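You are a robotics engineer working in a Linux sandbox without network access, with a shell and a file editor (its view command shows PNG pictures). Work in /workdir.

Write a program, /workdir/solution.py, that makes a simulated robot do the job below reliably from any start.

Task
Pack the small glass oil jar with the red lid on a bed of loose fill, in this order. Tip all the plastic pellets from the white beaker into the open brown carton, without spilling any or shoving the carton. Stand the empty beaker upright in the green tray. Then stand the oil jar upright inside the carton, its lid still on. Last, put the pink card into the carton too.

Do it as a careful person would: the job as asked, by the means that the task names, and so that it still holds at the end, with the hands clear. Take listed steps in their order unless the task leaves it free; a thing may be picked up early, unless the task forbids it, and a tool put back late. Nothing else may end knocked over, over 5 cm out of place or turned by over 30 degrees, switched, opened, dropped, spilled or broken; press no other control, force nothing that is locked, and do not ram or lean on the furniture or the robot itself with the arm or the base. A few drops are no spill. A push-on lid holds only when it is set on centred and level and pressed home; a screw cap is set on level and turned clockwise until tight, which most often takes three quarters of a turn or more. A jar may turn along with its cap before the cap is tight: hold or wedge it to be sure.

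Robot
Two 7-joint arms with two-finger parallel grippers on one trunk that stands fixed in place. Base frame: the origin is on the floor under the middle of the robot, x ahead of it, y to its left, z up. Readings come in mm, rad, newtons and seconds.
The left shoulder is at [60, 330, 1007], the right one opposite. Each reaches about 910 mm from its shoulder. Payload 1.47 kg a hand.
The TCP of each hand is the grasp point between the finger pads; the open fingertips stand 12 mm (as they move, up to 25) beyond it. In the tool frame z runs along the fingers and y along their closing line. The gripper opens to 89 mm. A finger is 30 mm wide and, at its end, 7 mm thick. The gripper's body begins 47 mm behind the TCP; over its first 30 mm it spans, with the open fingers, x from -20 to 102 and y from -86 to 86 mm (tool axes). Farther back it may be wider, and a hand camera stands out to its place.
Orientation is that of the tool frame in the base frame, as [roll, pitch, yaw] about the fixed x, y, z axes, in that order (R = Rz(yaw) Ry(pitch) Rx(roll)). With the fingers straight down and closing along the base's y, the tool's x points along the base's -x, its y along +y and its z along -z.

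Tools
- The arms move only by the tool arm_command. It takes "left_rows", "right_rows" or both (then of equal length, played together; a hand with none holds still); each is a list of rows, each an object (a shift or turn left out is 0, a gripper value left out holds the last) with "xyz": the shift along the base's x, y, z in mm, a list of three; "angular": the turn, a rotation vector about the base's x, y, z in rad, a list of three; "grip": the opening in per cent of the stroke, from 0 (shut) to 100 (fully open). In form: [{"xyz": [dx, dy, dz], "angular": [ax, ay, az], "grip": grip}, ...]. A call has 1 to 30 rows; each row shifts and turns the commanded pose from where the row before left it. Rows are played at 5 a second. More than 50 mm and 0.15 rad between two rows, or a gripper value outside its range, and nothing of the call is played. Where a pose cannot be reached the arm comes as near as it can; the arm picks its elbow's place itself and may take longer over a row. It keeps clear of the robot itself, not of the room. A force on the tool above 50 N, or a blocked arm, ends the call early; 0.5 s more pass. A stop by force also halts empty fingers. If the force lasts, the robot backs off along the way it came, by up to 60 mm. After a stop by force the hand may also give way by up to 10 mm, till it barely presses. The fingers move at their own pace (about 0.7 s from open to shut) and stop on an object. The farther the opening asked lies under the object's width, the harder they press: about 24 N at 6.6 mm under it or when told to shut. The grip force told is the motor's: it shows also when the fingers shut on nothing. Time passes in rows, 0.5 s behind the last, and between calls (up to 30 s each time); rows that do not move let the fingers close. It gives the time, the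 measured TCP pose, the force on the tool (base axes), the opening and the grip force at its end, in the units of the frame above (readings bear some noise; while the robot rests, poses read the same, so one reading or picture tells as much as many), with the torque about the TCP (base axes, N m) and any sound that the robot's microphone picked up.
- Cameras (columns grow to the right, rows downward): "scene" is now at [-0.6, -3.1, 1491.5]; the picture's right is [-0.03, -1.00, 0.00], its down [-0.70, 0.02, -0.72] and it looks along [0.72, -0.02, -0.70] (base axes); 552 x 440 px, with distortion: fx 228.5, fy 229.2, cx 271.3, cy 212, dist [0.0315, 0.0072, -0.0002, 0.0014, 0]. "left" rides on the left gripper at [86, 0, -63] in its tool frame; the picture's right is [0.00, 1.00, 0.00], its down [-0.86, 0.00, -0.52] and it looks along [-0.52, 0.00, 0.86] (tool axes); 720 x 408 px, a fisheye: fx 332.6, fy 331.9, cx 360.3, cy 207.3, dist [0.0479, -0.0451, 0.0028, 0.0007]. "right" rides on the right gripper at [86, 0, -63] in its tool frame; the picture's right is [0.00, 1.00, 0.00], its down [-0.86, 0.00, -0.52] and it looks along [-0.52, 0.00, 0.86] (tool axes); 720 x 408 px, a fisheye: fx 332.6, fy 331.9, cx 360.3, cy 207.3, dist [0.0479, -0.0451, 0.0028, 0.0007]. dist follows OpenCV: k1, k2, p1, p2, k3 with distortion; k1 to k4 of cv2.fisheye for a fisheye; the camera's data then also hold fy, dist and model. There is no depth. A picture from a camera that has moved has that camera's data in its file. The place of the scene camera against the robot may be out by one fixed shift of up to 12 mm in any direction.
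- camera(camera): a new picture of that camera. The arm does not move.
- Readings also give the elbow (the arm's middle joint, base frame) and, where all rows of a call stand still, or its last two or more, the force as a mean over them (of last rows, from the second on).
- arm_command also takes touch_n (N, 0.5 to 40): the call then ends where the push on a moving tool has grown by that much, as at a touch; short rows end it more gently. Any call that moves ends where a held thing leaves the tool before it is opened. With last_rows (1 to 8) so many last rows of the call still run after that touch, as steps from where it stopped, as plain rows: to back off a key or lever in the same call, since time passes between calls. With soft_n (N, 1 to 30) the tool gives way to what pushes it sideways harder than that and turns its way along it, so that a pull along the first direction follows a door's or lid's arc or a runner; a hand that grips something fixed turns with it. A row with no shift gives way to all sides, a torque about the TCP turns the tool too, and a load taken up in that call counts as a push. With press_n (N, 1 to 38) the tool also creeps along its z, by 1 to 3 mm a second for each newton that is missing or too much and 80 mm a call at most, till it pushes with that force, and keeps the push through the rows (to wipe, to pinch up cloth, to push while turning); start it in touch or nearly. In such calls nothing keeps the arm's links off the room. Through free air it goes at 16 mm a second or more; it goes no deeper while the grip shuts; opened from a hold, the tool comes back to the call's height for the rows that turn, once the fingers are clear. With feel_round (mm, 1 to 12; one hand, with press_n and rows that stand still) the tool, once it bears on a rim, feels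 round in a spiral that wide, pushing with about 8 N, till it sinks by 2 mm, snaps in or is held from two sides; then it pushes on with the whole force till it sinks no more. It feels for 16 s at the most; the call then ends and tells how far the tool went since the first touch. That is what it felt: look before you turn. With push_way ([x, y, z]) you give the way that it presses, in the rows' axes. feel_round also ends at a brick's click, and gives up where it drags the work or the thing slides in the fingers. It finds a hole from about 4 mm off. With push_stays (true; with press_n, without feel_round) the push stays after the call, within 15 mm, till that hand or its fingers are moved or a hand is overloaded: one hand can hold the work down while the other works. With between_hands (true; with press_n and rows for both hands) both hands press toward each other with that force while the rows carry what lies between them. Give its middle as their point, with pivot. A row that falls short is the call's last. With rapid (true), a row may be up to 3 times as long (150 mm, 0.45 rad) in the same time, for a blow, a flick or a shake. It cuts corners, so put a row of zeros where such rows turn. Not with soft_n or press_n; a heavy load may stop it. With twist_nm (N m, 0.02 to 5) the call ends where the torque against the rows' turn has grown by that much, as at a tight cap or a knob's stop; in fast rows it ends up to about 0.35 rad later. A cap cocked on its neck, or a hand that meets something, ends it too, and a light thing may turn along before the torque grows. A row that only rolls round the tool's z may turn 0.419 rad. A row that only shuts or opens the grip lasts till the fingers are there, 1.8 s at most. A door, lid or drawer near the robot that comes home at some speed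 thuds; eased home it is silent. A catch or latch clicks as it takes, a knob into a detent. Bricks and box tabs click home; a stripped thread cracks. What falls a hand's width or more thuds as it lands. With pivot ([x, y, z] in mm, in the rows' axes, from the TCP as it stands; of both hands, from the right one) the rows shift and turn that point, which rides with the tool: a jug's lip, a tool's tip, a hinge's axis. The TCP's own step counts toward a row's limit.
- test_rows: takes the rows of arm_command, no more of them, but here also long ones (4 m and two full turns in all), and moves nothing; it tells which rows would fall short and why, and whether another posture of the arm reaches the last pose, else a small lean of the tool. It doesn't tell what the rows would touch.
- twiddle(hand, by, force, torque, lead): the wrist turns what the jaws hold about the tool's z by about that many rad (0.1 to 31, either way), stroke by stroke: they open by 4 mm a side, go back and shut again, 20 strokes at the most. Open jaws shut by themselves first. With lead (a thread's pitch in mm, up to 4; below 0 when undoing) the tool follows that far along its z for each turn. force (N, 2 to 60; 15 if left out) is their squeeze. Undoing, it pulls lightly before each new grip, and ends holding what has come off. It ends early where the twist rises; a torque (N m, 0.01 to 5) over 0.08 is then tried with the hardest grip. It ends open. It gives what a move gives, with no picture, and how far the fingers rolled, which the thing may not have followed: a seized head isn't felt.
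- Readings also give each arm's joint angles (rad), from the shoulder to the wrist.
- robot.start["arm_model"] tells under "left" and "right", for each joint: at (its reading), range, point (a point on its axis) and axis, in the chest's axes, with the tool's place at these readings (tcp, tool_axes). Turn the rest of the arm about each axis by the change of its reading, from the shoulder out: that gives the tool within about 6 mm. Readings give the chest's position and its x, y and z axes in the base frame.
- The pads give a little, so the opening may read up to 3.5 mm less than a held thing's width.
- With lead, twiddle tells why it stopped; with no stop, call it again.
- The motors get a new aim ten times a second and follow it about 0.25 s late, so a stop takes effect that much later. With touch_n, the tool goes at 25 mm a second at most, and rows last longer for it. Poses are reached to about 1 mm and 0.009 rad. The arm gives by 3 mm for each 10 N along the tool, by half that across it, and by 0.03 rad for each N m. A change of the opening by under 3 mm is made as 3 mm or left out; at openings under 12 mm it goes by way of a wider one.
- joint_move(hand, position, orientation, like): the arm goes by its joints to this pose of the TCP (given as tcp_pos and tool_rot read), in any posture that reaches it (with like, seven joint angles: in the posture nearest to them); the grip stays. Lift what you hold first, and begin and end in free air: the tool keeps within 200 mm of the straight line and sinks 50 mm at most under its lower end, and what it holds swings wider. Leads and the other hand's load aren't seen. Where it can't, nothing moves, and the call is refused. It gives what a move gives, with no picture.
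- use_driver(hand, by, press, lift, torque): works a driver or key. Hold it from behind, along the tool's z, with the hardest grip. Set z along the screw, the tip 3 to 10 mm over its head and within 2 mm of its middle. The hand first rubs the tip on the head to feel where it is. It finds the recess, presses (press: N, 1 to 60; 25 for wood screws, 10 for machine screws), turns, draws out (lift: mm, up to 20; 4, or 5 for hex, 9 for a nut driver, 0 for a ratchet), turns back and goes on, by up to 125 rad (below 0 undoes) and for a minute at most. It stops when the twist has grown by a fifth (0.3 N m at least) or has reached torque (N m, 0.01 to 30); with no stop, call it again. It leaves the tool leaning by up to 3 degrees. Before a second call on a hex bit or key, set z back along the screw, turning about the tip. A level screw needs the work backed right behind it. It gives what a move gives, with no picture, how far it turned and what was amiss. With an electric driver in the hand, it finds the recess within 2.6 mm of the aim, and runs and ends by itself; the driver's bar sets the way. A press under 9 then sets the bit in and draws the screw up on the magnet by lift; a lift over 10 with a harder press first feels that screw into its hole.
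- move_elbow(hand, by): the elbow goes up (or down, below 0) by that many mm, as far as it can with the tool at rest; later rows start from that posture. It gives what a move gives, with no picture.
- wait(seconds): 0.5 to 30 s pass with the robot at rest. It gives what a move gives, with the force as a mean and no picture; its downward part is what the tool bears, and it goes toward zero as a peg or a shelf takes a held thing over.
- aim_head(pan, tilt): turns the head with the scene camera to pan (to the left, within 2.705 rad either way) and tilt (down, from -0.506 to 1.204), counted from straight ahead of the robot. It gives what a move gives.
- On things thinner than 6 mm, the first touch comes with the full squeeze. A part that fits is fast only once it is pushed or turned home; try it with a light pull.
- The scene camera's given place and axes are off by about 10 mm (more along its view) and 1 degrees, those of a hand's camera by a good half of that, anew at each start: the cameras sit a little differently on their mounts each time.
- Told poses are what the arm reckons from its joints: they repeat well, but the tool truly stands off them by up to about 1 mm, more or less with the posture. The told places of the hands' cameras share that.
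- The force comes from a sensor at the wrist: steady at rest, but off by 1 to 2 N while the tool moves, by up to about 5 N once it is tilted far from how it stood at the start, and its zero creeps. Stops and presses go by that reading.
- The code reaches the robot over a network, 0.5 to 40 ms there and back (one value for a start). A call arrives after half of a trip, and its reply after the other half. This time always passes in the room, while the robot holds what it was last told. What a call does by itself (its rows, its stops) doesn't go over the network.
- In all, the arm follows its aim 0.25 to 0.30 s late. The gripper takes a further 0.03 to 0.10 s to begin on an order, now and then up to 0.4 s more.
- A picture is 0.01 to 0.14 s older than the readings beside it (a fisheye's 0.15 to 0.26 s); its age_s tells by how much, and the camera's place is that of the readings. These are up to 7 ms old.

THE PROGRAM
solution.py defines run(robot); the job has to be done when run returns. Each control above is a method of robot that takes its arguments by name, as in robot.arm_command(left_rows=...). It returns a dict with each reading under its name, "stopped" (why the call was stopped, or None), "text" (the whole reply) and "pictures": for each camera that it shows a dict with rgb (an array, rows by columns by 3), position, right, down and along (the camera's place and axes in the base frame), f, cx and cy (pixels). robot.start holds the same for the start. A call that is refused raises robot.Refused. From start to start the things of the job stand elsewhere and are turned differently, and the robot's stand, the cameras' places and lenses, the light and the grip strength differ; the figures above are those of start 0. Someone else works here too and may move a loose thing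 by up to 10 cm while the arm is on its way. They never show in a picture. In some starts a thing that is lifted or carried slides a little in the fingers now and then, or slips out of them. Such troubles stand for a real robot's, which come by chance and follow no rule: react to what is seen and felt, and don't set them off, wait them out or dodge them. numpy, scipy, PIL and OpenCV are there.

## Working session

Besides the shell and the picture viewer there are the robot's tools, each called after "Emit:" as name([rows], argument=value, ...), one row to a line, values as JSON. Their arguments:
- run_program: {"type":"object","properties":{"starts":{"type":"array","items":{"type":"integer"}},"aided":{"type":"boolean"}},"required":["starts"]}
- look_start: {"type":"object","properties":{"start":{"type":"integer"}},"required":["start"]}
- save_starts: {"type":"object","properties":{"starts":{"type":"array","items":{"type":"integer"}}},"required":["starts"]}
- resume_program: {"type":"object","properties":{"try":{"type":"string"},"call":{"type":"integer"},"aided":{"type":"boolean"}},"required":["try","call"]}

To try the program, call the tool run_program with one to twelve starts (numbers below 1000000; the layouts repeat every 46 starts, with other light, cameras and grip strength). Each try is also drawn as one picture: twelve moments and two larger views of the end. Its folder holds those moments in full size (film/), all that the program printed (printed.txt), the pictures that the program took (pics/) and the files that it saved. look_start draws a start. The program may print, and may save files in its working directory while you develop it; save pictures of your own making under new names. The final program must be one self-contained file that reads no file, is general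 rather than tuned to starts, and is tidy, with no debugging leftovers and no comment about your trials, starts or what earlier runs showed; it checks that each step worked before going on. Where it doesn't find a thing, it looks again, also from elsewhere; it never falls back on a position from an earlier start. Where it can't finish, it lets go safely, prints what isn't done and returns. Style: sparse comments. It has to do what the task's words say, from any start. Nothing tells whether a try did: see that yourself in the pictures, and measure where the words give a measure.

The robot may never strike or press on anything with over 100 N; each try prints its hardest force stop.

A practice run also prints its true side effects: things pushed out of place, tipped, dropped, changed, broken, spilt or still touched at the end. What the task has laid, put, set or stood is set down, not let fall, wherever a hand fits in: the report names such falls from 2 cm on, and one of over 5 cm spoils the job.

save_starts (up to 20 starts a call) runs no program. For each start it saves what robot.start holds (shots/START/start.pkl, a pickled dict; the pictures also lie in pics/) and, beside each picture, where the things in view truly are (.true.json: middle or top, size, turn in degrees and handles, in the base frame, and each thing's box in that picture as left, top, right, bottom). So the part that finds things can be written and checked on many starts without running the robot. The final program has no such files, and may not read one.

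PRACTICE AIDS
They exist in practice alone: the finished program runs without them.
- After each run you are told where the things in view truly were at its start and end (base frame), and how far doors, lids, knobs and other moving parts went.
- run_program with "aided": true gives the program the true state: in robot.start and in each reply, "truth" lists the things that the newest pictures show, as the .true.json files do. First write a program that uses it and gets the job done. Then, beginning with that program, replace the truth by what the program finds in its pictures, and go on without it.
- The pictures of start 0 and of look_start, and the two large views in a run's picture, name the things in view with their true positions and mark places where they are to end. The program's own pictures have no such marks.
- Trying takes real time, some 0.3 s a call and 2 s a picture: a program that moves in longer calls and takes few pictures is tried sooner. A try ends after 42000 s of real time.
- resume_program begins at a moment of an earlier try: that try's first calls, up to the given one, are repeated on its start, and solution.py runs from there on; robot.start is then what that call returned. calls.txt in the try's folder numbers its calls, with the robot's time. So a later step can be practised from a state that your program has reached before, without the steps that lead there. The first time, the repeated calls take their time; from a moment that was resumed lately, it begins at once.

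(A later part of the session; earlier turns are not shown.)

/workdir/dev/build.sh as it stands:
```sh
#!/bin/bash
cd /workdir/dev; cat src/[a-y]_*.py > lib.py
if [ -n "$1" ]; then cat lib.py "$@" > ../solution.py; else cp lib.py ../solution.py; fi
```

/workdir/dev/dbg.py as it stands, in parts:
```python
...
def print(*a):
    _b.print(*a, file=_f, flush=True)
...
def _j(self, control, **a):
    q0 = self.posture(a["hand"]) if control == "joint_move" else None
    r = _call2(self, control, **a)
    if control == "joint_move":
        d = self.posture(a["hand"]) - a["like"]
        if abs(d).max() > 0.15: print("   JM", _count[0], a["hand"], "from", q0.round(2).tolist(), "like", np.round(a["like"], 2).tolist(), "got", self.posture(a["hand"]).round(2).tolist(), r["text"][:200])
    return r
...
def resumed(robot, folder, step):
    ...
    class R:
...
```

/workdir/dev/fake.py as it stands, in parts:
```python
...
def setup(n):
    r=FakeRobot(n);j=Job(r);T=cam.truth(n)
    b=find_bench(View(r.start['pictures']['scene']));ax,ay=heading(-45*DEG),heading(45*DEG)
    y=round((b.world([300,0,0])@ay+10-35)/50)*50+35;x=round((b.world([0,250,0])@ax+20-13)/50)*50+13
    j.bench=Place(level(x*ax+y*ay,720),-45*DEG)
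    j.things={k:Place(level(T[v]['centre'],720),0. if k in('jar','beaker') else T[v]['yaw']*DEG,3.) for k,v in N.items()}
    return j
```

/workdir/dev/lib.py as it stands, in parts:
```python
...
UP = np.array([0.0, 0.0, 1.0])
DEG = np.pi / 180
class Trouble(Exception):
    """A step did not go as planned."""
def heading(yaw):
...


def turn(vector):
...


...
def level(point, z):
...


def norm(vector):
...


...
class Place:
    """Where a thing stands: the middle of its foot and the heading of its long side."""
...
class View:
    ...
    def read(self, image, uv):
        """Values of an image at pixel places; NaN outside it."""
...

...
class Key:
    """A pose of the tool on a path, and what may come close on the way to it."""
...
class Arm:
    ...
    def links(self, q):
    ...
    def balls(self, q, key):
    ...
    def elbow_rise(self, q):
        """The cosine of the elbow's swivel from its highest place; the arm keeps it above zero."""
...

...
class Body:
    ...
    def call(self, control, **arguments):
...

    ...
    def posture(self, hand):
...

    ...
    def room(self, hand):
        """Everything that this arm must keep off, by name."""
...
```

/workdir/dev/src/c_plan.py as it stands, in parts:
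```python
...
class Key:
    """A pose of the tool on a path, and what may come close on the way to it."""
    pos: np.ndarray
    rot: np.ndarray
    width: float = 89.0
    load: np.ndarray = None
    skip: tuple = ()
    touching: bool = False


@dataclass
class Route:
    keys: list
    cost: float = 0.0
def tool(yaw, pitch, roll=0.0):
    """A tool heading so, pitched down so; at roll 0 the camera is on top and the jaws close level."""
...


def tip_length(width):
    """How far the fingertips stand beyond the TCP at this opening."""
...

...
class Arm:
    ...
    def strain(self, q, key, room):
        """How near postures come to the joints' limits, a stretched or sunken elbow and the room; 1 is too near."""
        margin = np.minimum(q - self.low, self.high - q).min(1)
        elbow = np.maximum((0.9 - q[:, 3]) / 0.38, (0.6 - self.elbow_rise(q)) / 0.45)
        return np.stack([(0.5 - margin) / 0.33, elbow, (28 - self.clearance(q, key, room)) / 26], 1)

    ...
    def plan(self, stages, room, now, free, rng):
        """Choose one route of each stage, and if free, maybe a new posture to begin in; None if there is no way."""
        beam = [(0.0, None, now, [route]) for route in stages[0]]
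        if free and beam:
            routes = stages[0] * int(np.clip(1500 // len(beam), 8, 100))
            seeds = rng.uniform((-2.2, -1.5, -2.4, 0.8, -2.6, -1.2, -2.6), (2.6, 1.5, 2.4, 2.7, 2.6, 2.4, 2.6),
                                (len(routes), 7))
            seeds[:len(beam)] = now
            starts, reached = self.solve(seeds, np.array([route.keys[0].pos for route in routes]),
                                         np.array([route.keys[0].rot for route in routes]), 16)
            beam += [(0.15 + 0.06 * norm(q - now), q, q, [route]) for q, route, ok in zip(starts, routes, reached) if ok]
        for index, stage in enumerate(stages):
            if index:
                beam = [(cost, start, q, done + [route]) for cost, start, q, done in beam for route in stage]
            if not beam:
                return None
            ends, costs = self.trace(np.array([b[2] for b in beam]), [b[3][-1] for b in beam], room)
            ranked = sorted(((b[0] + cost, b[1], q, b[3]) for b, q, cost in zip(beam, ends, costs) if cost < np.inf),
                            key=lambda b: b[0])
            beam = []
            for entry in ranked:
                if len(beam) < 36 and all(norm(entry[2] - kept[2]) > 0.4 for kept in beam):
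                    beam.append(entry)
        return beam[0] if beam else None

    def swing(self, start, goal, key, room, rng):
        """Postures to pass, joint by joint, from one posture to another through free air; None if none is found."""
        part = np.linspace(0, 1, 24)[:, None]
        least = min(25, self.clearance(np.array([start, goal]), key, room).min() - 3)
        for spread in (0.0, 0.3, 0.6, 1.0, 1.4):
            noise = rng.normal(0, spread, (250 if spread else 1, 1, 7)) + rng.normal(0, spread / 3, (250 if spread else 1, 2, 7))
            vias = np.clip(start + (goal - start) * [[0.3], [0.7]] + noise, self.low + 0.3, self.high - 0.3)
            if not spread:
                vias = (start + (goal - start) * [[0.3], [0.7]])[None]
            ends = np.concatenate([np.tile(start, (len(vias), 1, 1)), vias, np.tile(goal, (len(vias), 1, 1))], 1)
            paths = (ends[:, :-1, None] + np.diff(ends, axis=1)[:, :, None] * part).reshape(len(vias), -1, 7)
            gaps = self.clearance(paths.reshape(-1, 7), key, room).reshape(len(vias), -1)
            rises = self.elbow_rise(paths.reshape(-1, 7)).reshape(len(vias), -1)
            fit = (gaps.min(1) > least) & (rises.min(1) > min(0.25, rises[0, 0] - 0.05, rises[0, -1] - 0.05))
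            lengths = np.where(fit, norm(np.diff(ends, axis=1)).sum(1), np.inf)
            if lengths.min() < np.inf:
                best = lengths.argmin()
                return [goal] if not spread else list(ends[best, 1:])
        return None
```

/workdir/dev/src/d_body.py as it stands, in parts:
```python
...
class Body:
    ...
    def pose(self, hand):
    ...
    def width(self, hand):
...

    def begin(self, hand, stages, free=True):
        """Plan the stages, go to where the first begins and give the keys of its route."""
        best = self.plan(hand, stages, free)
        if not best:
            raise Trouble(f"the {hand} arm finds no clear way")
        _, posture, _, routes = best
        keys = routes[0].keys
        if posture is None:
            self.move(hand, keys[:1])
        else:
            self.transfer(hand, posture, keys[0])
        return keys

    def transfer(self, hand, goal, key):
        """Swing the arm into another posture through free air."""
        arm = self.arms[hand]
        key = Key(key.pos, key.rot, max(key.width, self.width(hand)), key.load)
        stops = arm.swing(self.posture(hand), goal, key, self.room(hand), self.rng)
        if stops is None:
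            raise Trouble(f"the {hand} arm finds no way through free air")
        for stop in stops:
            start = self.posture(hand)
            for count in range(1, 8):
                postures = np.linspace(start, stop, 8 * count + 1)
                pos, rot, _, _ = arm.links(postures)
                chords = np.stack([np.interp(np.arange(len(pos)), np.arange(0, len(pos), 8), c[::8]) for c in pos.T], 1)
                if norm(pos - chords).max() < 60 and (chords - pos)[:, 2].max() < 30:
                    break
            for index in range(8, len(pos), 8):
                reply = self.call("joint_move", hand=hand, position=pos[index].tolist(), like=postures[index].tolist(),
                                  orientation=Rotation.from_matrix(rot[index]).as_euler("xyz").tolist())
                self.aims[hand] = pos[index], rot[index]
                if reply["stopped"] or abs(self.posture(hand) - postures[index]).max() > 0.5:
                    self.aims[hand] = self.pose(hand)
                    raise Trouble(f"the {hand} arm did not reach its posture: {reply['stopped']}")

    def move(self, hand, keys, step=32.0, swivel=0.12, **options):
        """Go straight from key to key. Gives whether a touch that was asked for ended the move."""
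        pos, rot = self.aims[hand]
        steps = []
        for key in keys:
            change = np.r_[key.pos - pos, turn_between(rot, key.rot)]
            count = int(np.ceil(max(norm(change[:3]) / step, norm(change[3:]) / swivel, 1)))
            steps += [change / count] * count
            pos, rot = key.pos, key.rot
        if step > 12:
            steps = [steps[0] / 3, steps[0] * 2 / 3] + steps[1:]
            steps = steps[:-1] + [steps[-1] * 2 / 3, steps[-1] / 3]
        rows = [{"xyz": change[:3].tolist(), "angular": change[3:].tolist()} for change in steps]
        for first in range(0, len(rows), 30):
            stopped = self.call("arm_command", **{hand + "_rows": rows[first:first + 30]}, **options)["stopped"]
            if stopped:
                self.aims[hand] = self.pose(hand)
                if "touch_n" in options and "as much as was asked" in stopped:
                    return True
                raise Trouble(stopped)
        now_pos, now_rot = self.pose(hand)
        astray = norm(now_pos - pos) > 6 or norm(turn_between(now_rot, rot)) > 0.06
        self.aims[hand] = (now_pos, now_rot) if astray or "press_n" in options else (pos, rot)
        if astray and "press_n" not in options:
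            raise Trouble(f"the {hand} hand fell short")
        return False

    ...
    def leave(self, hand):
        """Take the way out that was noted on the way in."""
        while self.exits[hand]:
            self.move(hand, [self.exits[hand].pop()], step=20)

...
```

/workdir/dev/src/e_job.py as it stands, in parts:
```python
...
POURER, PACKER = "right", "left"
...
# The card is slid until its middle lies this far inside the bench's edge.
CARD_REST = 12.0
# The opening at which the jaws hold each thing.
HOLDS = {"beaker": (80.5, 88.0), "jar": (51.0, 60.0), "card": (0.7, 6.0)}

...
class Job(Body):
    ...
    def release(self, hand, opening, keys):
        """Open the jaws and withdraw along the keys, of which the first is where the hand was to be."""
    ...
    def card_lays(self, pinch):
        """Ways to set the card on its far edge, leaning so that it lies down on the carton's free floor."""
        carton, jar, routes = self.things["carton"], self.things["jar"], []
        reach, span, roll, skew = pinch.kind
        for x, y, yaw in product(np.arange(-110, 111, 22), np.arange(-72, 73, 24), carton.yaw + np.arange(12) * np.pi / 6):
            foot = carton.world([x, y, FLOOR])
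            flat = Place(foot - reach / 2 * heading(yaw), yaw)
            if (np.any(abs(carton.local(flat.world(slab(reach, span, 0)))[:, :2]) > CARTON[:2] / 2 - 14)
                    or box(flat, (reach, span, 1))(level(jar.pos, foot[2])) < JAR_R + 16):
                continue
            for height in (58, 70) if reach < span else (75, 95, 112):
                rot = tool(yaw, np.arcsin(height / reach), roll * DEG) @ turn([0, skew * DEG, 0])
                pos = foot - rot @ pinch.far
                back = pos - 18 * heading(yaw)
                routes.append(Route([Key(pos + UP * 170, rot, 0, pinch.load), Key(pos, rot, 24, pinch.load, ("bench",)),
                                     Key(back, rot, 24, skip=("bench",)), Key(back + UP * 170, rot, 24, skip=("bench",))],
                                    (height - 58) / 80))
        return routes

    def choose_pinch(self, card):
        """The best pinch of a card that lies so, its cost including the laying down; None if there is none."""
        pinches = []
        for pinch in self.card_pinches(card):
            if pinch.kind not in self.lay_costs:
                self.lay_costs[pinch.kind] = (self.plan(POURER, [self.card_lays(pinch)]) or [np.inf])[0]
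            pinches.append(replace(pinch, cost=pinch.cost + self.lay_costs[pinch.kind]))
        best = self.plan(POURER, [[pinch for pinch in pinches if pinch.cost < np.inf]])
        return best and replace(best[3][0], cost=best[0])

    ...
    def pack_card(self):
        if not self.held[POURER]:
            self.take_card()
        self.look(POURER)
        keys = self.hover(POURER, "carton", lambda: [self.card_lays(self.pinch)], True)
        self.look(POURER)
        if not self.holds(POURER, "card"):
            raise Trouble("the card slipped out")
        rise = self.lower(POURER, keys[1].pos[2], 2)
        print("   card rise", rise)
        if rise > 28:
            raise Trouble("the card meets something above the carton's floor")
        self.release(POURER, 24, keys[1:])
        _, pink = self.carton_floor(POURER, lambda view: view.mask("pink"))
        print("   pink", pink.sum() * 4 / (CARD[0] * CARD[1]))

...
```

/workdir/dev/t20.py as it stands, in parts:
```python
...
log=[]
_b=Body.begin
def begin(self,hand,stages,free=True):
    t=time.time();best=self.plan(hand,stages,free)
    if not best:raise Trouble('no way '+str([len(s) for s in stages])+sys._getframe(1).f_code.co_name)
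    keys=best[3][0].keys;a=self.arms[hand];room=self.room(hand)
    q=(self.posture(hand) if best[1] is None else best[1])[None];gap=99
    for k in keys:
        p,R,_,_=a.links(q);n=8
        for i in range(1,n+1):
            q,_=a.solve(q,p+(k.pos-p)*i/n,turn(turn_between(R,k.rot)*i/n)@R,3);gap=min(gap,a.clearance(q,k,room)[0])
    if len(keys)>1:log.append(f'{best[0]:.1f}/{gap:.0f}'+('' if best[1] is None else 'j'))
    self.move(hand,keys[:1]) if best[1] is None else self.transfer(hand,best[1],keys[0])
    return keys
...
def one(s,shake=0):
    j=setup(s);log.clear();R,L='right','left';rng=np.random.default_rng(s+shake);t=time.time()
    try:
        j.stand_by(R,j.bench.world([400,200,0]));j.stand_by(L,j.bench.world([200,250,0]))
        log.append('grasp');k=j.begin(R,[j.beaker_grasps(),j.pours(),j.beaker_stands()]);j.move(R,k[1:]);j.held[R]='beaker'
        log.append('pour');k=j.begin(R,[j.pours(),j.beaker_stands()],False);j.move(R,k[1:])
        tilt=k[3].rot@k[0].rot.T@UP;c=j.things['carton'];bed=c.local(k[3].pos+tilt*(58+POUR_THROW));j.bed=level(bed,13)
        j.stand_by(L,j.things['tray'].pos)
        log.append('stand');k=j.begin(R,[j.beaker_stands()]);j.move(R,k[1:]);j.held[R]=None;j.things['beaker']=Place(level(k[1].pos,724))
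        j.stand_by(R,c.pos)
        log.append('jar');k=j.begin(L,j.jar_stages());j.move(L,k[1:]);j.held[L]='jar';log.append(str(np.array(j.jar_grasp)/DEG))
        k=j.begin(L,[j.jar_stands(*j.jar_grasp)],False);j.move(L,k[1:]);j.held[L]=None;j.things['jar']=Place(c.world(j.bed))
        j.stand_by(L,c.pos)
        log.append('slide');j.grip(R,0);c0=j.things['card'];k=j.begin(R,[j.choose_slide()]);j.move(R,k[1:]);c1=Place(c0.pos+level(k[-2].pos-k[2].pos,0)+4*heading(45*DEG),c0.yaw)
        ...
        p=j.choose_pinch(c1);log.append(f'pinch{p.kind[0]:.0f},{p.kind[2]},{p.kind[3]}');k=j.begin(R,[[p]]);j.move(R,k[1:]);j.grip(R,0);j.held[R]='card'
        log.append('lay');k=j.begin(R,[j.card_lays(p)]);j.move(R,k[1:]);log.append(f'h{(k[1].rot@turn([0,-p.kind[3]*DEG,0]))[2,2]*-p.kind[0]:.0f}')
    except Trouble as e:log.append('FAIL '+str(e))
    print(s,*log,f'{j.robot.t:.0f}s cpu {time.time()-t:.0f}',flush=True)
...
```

```bash
cd /workdir/dev; sed -i 's/, r\["text"\]\[:200\])/)/' dbg.py; cat > t23.py <<'E'
from fake import *
np.set_printoptions(precision=0,suppress=True,linewidth=200)
j=setup(1);a=j.arms['right'];room=j.room('right')
for q in ([-0.59, 1.08, 0.89, 1.96, -1.12, -0.1, -1.68],[-0.82, 1.16, 0.55, 2.25, -1.83, -1.03, -1.62],[-1.8, 1.94, 0.99, 2.61, -0.78, 0.42, -3.03]):
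    q=np.array([q]);p,R,pts,ax=a.links(q);c,r=a.balls(q,Key(p,R,30))
    print('tcp',p[0],'z',(R[0,:,2]*100),'x',R[0,:,0]*100,'elbow',pts[0,3],'wrist',pts[0,5],'rise %.2f'%a.elbow_rise(q)[0],{n:round(float((d(c)-r).min())) for n,d in room.items()})
E
python t23.py; grep -B8 -A3 "JM 113" ../runs/020_start1/dbg.txt | cut -c1-200;  grep -B5 -A5 "refused" ../runs/020_start3/dbg.txt | cut -c1-200; sed -n 108,116p ../runs/020_start1/calls.txt
```

```text
tcp [631. -50. 803.] z [ 39.  68. -62.] x [-86.  51.   1.] elbow [ 310. -448. 1116.] wrist [ 503. -253.  896.] rise 0.71 {'bench': 50, 'pillar': 576, 'plug': 583, 'basket': 221, 'plate': 285, 'mast': 394, 'shoulder': 135, 'other arm': 445, 'carton': 79, 'tray': 83, 'jar': 370, 'beaker': 7}
tcp [ 438. -145.  849.] z [25. 97. -1.] x [-97.  25.   0.] elbow [ 275. -521. 1083.] wrist [ 372. -383.  775.] rise 0.80 {'bench': 117, 'pillar': 702, 'plug': 724, 'basket': 412, 'plate': 110, 'mast': 331, 'shoulder': 132, 'other arm': 455, 'carton': 158, 'tray': 232, 'jar': 541, 'beaker': 216}
tcp [ 438. -142.  854.] z [25. 97.  0.] x [-97.  25.  -1.] elbow [  43. -596.  874.] wrist [ 304. -363.  844.] rise -0.35 {'bench': 121, 'pillar': 700, 'plug': 722, 'basket': 412, 'plate': 48, 'mast': 330, 'shoulder': 95, 'other arm': 450, 'carton': 156, 'tray': 234, 'jar': 539, 'beaker': 214}
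   plan [14] (0.03, 'direct') (0.1s)
   look 109 t=199 from [ 506.  -26. 1040.] card [-0.7 -0.4]
   edge 0.27 -45.25 283.8941527827801
   card [323.4  18.    0. ] -89.28291505794049
   plan [6] (1.72, [-0.7, 1.1, 0.4, 2.3, -1.7, -1.2, -1.7]) (0.1s)
   pinch (np.float64(127.0), np.float64(76.0), -90, 30) [-51.4  -0.  113.3] 1.7218426415773038
   grip 110 right 29.9 0.1 [0.5, 1.6, -0.2] [519.5, -62.8, 940.9]
   plan [1] (2.11, [-0.8, 1.2, 0.6, 2.2, -1.8, -1.0, -1.6]) (0.1s)
   JM 113 right from [-0.59, 1.08, 0.89, 1.96, -1.12, -0.1, -1.68] like [-0.82, 1.16, 0.55, 2.25, -1.83, -1.03, -1.62] got [-1.8, 1.94, 0.99, 2.61, -0.78, 0.42, -3.03] t: 206.7
left_tcp_pos: [367.8, 325.0, 1132.2]
left_tool_rot: [-3.142, -0.178, 2.276]
left_force: [0.2, -0.4, -0.6]
   plan [1] (1.69, [-1.7, 0.8, 1.1, 2.7, 2.1, 1.0, 1.2]) (0.0s)
   look 114 t=198 from [ 393. -272.  857.] tray [0.2 0.9] card [-0.9 -0.8]
   grip 117 right 2.4 25.0 [-1.3, -2.2, 1.2] [527.0, -313.1, 721.5]
   INHAND 118 card [40.8  0.2 38.5] tilt 0 tooltilt 0 90 w 2.4
   plan [50] (1.06, [-1.6, -0.6, 2.1, 1.7, 0.7, 0.8, -2.1]) (0.3s)
pack_card: joint_move was refused: it found no way there; nothing moved
   plan [50] (1.07, [-0.3, 0.8, 1.3, 1.7, -1.0, 0.9, -1.1]) (0.3s)
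   look 131 t=224 from [ 318.  378. 1211.] carton [0.8 0.7] jar [2.4 0.7] tilt1
   stop 135 arm_command stopped in row 23 (right hand): TOUCH
   card rise 5.5058253478282495
   INHAND 136 card [ 43.5 -10.   33. ] tilt 48 tooltilt -67 23 w 24.0
108 198.8 s wait
109 198.8 s camera
110 200.4 s arm_command
111 202.7 s joint_move
112 204.3 s joint_move
113 206.7 s joint_move
114 207.7 s wait
115 208.7 s wait
116 209.8 s arm_command
```

```bash
cd /workdir/dev; cat > x7.py <<'E'

def run(robot):
    np.set_printoptions(precision=2)
    job = resumed(robot, "020_start1", "pack_card"); arm = job.arms["right"]
    a = job.posture("right"); b = np.array([-0.82, 1.16, 0.55, 2.25, -1.83, -1.03, -1.62])
    def go(x):
        p, R, pts, _ = arm.links(x[None])
        try:
            r = job.call("joint_move", hand="right", position=p[0].tolist(), orientation=Rotation.from_matrix(R[0]).as_euler("xyz").tolist(), like=x.tolist())
            g = job.posture("right")
            print("   X like", x, "got", g, "d %.2f" % norm(g - x), "elbow", pts[0, 3].round(), r["right_elbow"], r["stopped"], "wrist", pts[0, 5].round(), r["text"].split("chest axes")[-1].split("\n")[2:])
        except Trouble as e: print("   X", x, e)
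    for t in (0.2, 0.4, 0.6, 0.8, 1.0): go(a + t * (b - a))
E
./build.sh dbg.py x7.py
```

```text
(no output)
```

Emit:
resume_program(try="020_start1", call=112)

```text
start 1: the program ran to its end; ended at 209 s after 5 calls; force stops 0; side effects: none; picture: runs/021_start1/film.png
truly, at the start (base frame, mm): pellet beaker middle [666.0, 28.0, 785.0], turned 16.0 degrees; packing carton middle [469.0, 206.0, 780.0], turned -122.0 degrees; tray middle [784.0, -252.0, 737.0], turned 102.0 degrees; oil jar middle [741.0, 369.0, 782.0], turned -30.0 degrees; lot card middle [509.0, -14.0, 721.0], turned -135.0 degrees
truly, at the end (base frame, mm): pellet beaker middle [785.0, -249.0, 789.0], turned -24.0 degrees; packing carton middle [469.0, 206.0, 780.0], turned -122.0 degrees; tray middle [784.0, -252.0, 737.0], turned 102.0 degrees; oil jar middle [495.0, 255.0, 798.0], turned -13.0 degrees; lot card middle [483.0, -55.0, 721.0], turned -135.0 degrees; lid middle [495.0, 255.0, 865.0], turned -13.0 degrees; brass contact middle [792.0, 43.0, 727.0], turned -134.0 degrees; brass contact middle [742.0, 134.0, 727.0], turned -142.0 degrees
```

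```bash
cd /workdir/runs; grep -E "   X" $(ls -d 0* | tail -1)/dbg.txt | cut -c1-300
```

```text
   X like [-0.64  1.1   0.82  2.02 -1.26 -0.28 -1.66] got [-0.65  1.1   0.84  2.04 -1.22 -0.27 -1.72] d 0.08 elbow [ 306. -464. 1108.] [305.1, -465.9, 1107.8] None wrist [ 483. -284.  864.] []
   X like [-0.68  1.11  0.75  2.08 -1.41 -0.47 -1.65] got [-0.66  1.1   0.72  2.07 -1.42 -0.5  -1.62] d 0.06 elbow [ 300. -479. 1102.] [302.0, -473.1, 1106.1] None wrist [ 460. -312.  838.] []
   X like [-0.73  1.13  0.69  2.14 -1.55 -0.66 -1.64] got [-0.74  1.13  0.69  2.14 -1.55 -0.65 -1.65] d 0.02 elbow [ 293. -493. 1095.] [292.2, -494.9, 1093.9] None wrist [ 434. -339.  813.] []
   X like [-0.77  1.14  0.62  2.19 -1.69 -0.84 -1.63] got [-0.79  1.15  0.63  2.19 -1.7  -0.83 -1.63] d 0.03 elbow [ 284. -507. 1089.] [282.8, -510.0, 1086.9] None wrist [ 405. -362.  793.] []
   X like [-0.82  1.16  0.55  2.25 -1.83 -1.03 -1.62] got [-0.81  1.16  0.54  2.25 -1.82 -1.04 -1.62] d 0.02 elbow [ 275. -521. 1083.] [276.9, -519.1, 1084.0] None wrist [ 372. -383.  775.] []
```

```bash
cd /workdir/dev; python - <<'E'
s=open('src/c_plan.py').read()
s=s.replace('''    touching: bool = False


@dataclass
class Route''','''    touching: bool = False
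    step: float = 20.0


@dataclass
class Route''')
s=s.replace('''        margin = np.minimum(q - self.low, self.high - q).min(1)
        elbow''','''        margin = np.minimum(np.minimum(q - self.low, self.high - q).min(1), q[:, 5] + 0.05)
        elbow''')
s=s.replace("seeds = rng.uniform((-2.2, -1.5, -2.4, 0.8, -2.6, -1.2, -2.6)","seeds = rng.uniform((-2.2, -1.5, -2.4, 0.8, -2.6, 0.2, -2.6)")
s=s.replace('''            vias = np.clip(start + (goal - start) * [[0.3], [0.7]] + noise, self.low + 0.3, self.high - 0.3)
''','''            vias = np.clip(start + (goal - start) * [[0.3], [0.7]] + noise, self.low + 0.3, self.high - 0.3)
            vias[..., 5] = np.maximum(vias[..., 5], 0.3)
''')
open('src/c_plan.py','w').write(s)

s=open('src/d_body.py').read()
a=s.index('    def begin(self');b=s.index('    def move(self')
s=s[:a]+'''    def begin(self, hand, stages, free=True):
        """Plan the stages, go to where the first begins and give the keys of its route."""
        for _ in range(4):
            best = self.plan(hand, stages, free)
            if not best:
                continue
            _, posture, _, routes = best
            keys = routes[0].keys
            if posture is None:
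                self.move(hand, keys[:1])
                return keys
            if self.transfer(hand, posture, keys[0]):
                return keys
        raise Trouble(f"the {hand} arm finds no clear way")

    def transfer(self, hand, goal, key):
        """Swing the arm into another posture through free air, in short hops; gives whether it got there."""
        arm = self.arms[hand]
        key = Key(key.pos, key.rot, max(key.width, self.width(hand)), key.load)
        stops = arm.swing(self.posture(hand), goal, key, self.room(hand), self.rng)
        for stop in stops:
            start = self.posture(hand)
            for count in range(1 + int(norm(stop - start) / 1.2), 12):
                postures = np.linspace(start, stop, 8 * count + 1)
                pos, rot, _, _ = arm.links(postures)
                chords = np.stack([np.interp(np.arange(len(pos)), np.arange(0, len(pos), 8), c[::8]) for c in pos.T], 1)
                if norm(pos - chords).max() < 50 and (chords - pos)[:, 2].max() < 20:
                    break
            for index in range(8, len(pos), 8):
                try:
                    reply = self.call("joint_move", hand=hand, position=pos[index].tolist(), like=postures[index].tolist(),
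                                      orientation=Rotation.from_matrix(rot[index]).as_euler("xyz").tolist())
                except Trouble:
                    print("   JM refused", hand, self.posture(hand).round(2).tolist(), postures[index].round(2).tolist())
                    return False
                self.aims[hand] = self.pose(hand) if reply["stopped"] else (pos[index], rot[index])
                if reply["stopped"]:
                    raise Trouble(reply["stopped"])
                if abs(self.posture(hand) - postures[index]).max() > 0.5:
                    return False
        return bool(stops)

'''+s[b:]
s=s.replace('''            self.move(hand, [self.exits[hand].pop()], step=20)''','''            key = self.exits[hand].pop()
            self.move(hand, [key], step=key.step, swivel=min(0.12, key.step / 100))''')
open('src/d_body.py','w').write(s)
s=open('src/c_plan.py').read()
s=s.replace('''through free air; None if none is found."""''','''through free air; none if there is no way."""''').replace('''list(ends[best, 1:])
        return None''','''list(ends[best, 1:])
        return []''')
open('src/c_plan.py','w').write(s)

s=open('src/e_job.py').read()
a=s.index("            for height in (58, 70) if");b=s.index("    def choose_pinch")
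s=s[:a]+'''            for first, last in ((58, 26), (70, 26), (70, 42)) if reach < span else ((95, 40), (112, 40), (112, 58), (112, 76)):
                rot = tool(yaw, np.arcsin(first / reach), roll * DEG) @ turn([0, skew * DEG, 0])
                pos = foot - rot @ pinch.far
                # The lower finger lets the card's near edge down and passes beyond it before the hand rises.
                steep = tool(yaw, 85 * DEG, roll * DEG) @ turn([0, 15 * DEG, 0])
                aside = np.cross(UP, heading(yaw))
                tips = (foot + aside * ((pos + tip_length(0) * rot[:, 2] - foot) @ aside) + UP * (last + 4)
                        - heading(yaw) * (np.sqrt((reach + 9) ** 2 - last ** 2) - LAY_WIDTH / 2))
                clear = tips - tip_length(LAY_WIDTH) * steep[:, 2]
                routes.append(Route([Key(pos + UP * 170, rot, 0, pinch.load), Key(pos, rot, LAY_WIDTH, pinch.load, ("bench",)),
                                     Key(clear, steep, LAY_WIDTH, skip=("bench",), step=4),
                                     Key(clear + UP * 200, steep, LAY_WIDTH, skip=("bench",))], (last - 26) / 40))
        return routes

'''+s[b:]
s=s.replace("CARD_REST = 12.0\n","CARD_REST = 12.0\nLAY_WIDTH = 22.0\n").replace("self.release(POURER, 24, keys[1:])","self.release(POURER, LAY_WIDTH, keys[1:])")
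open('src/e_job.py','w').write(s)

s=open('fake.py').read()
s=s.replace("    j.bench=Place(level(x*ax","""    for t in cam.alltruth(n):
        if t['name']=='brass contact' and abs(t['yaw']+142)<1.5:d=np.array(t['centre'])-(742,64,727);x=113+d@ax;y=235+d@ay
    j.bench=Place(level(x*ax""")
open('fake.py','w').write(s)
s=open('t20.py').read()
s=s.replace("log.append(f'h{(k[1].rot@turn([0,-p.kind[3]*DEG,0]))[2,2]*-p.kind[0]:.0f}')","log.append(f'h{(k[1].rot@turn([0,-p.kind[3]*DEG,0]))[2,2]*-p.kind[0]:.0f}>{k[2].pos[2]-724-4-24:.0f}')")
s=s.replace("self.move(hand,keys[:1]) if best[1] is None else self.transfer(hand,best[1],keys[0])","if best[1] is None:self.move(hand,keys[:1])\n    elif not self.transfer(hand,best[1],keys[0]):log.append('NOSWING');return begin(self,hand,stages,free)")
open('t20.py','w').write(s)
E
cat cam.py | head -40
```

```text
import numpy as np,cv2,json,pickle
def proj(p,P):
    P=np.asarray(P,float); d=P-np.asarray(p['position'])
    x=d@np.asarray(p['right']);y=d@np.asarray(p['down']);z=d@np.asarray(p['along'])
    k=p['dist']
    if p['model']=='fisheye':
        r=np.hypot(x,y)+1e-9;t=np.arctan2(r,z);t2=t*t
        s=t*(1+t2*(k[0]+t2*(k[1]+t2*(k[2]+t2*k[3]))))/r
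        u,v=x*s,y*s
        bad=t>1.35
    else:
        bad=z<1
        z=np.maximum(z,1);a,b=x/z,y/z;r2=a*a+b*b;g=1+r2*(k[0]+r2*(k[1]+r2*k[4]))
        u=a*g+2*k[2]*a*b+k[3]*(r2+2*a*a);v=b*g+k[2]*(r2+2*b*b)+2*k[3]*a*b
    uv=np.stack([p['cx']+p['f']*u,p['cy']+p['fy']*v],-1)
    uv[bad]=-1e4
    return uv
def top(p,z,x0=200,x1=1100,y0=-650,y1=650,s=2.0):
    X,Y=np.meshgrid(np.arange(x1,x0,-s),np.arange(y1,y0,-s),indexing='ij')
    uv=proj(p,np.stack([X,Y,X*0+z],-1)).astype(np.float32)
    return cv2.remap(p['rgb'],uv[...,0],uv[...,1],cv2.INTER_LINEAR)
def load(path):
    p=json.load(open(path[:-4]+'.json')); p['rgb']=cv2.imread(path)[:,:,::-1].copy()
    for k in('position','right','down','along','dist'):p[k]=np.array(p[k],float)
    return p
def start(s): return pickle.load(open(f'/workdir/shots/{s}/start.pkl','rb'))
def truth(s):
    T={}
    for c in ('scene','left','right'):
        for t in json.load(open(f'/workdir/shots/{s}/pics/000_{c}.true.json'))['things']: T.setdefault(t['name'],t)
    return T
def grid(ims,cols):
    ims=list(ims)
    while len(ims)%cols: ims.append(ims[0]*0)
    return np.vstack([np.hstack(ims[i:i+cols]) for i in range(0,len(ims),cols)])
def ray(p,uv):
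    uv=np.asarray(uv,float).reshape(-1,1,2);K=np.array([[p['f'],0,p['cx']],[0,p['fy'],p['cy']],[0,0,1]])
    n=(cv2.fisheye.undistortPoints(uv,K,np.array(p['dist'])) if p['model']=='fisheye' else cv2.undistortPoints(uv,K,np.array(p['dist']))).reshape(-1,2)
    return n[:,:1]*p['right']+n[:,1:]*p['down']+p['along']
def hit(p,uv,z):
```

```bash
cd /workdir/dev; ls -la . src; wc -l src/*; cat build.sh; cat cam.py
```

```text
.:
total 20028
drwxr-xr-x 3 agent agent    4096 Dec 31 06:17 .
drwxr-xr-x 7 agent agent    4096 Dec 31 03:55 ..
-rw-r--r-- 1 agent agent    3691 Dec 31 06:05 a.txt
-rw-r--r-- 1 agent agent    3694 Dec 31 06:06 b.txt
-rw-r--r-- 1 agent agent    2899 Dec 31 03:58 base.py
-rwxr-xr-x 1 agent agent     146 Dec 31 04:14 build.sh
-rw-r--r-- 1 agent agent    1953 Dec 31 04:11 cam.py
-rw-r--r-- 1 agent agent    4264 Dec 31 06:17 dbg.py
-rw-r--r-- 1 agent agent    1948 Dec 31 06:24 fake.py
-rw-r--r-- 1 agent agent    5241 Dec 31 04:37 fing.pkl
-rw-r--r-- 1 agent agent    1655 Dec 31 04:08 kin.py
-rw-r--r-- 1 agent agent     600 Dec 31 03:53 lay.py
-rw-r--r-- 1 agent agent   63225 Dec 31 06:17 lib.py
-rw-r--r-- 1 agent agent 4261824 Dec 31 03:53 m0.png
-rw-r--r-- 1 agent agent 4117446 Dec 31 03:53 m1.png
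-rw-r--r-- 1 agent agent 4005728 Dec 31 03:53 m2.png
-rw-r--r-- 1 agent agent 4060287 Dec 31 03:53 m3.png
-rw-r--r-- 1 agent agent     503 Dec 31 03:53 mont.py
-rw-r--r-- 1 agent agent 3790288 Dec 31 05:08 o.png
drwxr-xr-x 2 agent agent    4096 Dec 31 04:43 src
-rwxr-xr-x 1 agent agent     232 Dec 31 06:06 sum.sh
-rw-r--r-- 1 agent agent     539 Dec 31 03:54 t1.py
-rw-r--r-- 1 agent agent     973 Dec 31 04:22 t10.py
-rw-r--r-- 1 agent agent     429 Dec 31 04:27 t11.py
-rw-r--r-- 1 agent agent    3186 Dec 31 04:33 t12.py
-rw-r--r-- 1 agent agent    2050 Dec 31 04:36 t13.py
-rw-r--r-- 1 agent agent     848 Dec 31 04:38 t14.py
-rw-r--r-- 1 agent agent    1467 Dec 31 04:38 t15.py
-rw-r--r-- 1 agent agent     721 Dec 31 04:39 t16.py
-rw-r--r-- 1 agent agent    1217 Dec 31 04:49 t17.py
-rw-r--r-- 1 agent agent     386 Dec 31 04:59 t18.py
-rw-r--r-- 1 agent agent     911 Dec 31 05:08 t19.py
-rw-r--r-- 1 agent agent     833 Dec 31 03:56 t2.py
-rw-r--r-- 1 agent agent    2837 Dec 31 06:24 t20.py
-rw-r--r-- 1 agent agent     413 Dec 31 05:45 t21.py
-rw-r--r-- 1 agent agent     869 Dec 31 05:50 t22.py
-rw-r--r-- 1 agent agent     529 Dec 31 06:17 t23.py
-rw-r--r-- 1 agent agent     578 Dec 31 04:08 t3.py
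-rw-r--r-- 1 agent agent     892 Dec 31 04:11 t4.py
-rw-r--r-- 1 agent agent     550 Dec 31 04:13 t5.py
-rw-r--r-- 1 agent agent    1354 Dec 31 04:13 t6.py
-rw-r--r-- 1 agent agent    1547 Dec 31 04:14 t7.py
-rw-r--r-- 1 agent agent    1157 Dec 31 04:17 t8.py
-rw-r--r-- 1 agent agent    1176 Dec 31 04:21 t9.py
-rw-r--r-- 1 agent agent     525 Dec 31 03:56 v.py
-rw-r--r-- 1 agent agent    1098 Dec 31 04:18 x1.py
-rw-r--r-- 1 agent agent     205 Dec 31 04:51 x2.py
-rw-r--r-- 1 agent agent    1181 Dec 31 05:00 x3.py
-rw-r--r-- 1 agent agent     182 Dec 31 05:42 x4.py
-rw-r--r-- 1 agent agent    1277 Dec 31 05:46 x5.py
-rw-r--r-- 1 agent agent    1820 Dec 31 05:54 x6.py
-rw-r--r-- 1 agent agent     804 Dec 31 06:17 x7.py

src:
total 80
drwxr-xr-x 2 agent agent  4096 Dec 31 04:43 .
drwxr-xr-x 3 agent agent  4096 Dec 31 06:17 ..
-rw-r--r-- 1 agent agent  2005 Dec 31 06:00 a_head.py
-rw-r--r-- 1 agent agent 12920 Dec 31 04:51 b_vision.py
-rw-r--r-- 1 agent agent 10582 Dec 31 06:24 c_plan.py
-rw-r--r-- 1 agent agent 12246 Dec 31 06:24 d_body.py
-rw-r--r-- 1 agent agent 26531 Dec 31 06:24 e_job.py
   73 src/a_head.py
  263 src/b_vision.py
  198 src/c_plan.py
  251 src/d_body.py
  530 src/e_job.py
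 1315 total
#!/bin/bash
cd /workdir/dev; cat src/[a-y]_*.py > lib.py
if [ -n "$1" ]; then cat lib.py "$@" > ../solution.py; else cp lib.py ../solution.py; fi
import numpy as np,cv2,json,pickle
def proj(p,P):
    P=np.asarray(P,float); d=P-np.asarray(p['position'])
    x=d@np.asarray(p['right']);y=d@np.asarray(p['down']);z=d@np.asarray(p['along'])
    k=p['dist']
    if p['model']=='fisheye':
        r=np.hypot(x,y)+1e-9;t=np.arctan2(r,z);t2=t*t
        s=t*(1+t2*(k[0]+t2*(k[1]+t2*(k[2]+t2*k[3]))))/r
        u,v=x*s,y*s
        bad=t>1.35
    else:
        bad=z<1
        z=np.maximum(z,1);a,b=x/z,y/z;r2=a*a+b*b;g=1+r2*(k[0]+r2*(k[1]+r2*k[4]))
        u=a*g+2*k[2]*a*b+k[3]*(r2+2*a*a);v=b*g+k[2]*(r2+2*b*b)+2*k[3]*a*b
    uv=np.stack([p['cx']+p['f']*u,p['cy']+p['fy']*v],-1)
    uv[bad]=-1e4
    return uv
def top(p,z,x0=200,x1=1100,y0=-650,y1=650,s=2.0):
    X,Y=np.meshgrid(np.arange(x1,x0,-s),np.arange(y1,y0,-s),indexing='ij')
    uv=proj(p,np.stack([X,Y,X*0+z],-1)).astype(np.float32)
    return cv2.remap(p['rgb'],uv[...,0],uv[...,1],cv2.INTER_LINEAR)
def load(path):
    p=json.load(open(path[:-4]+'.json')); p['rgb']=cv2.imread(path)[:,:,::-1].copy()
    for k in('position','right','down','along','dist'):p[k]=np.array(p[k],float)
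    return p
def start(s): return pickle.load(open(f'/workdir/shots/{s}/start.pkl','rb'))
def truth(s):
    T={}
    for c in ('scene','left','right'):
        for t in json.load(open(f'/workdir/shots/{s}/pics/000_{c}.true.json'))['things']: T.setdefault(t['name'],t)
    return T
def grid(ims,cols):
    ims=list(ims)
    while len(ims)%cols: ims.append(ims[0]*0)
    return np.vstack([np.hstack(ims[i:i+cols]) for i in range(0,len(ims),cols)])
def ray(p,uv):
    uv=np.asarray(uv,float).reshape(-1,1,2);K=np.array([[p['f'],0,p['cx']],[0,p['fy'],p['cy']],[0,0,1]])
    n=(cv2.fisheye.undistortPoints(uv,K,np.array(p['dist'])) if p['model']=='fisheye' else cv2.undistortPoints(uv,K,np.array(p['dist']))).reshape(-1,2)
    return n[:,:1]*p['right']+n[:,1:]*p['down']+p['along']
def hit(p,uv,z):
    d=ray(p,uv);return p['position']+d*((z-p['position'][2])/d[:,2:])
```

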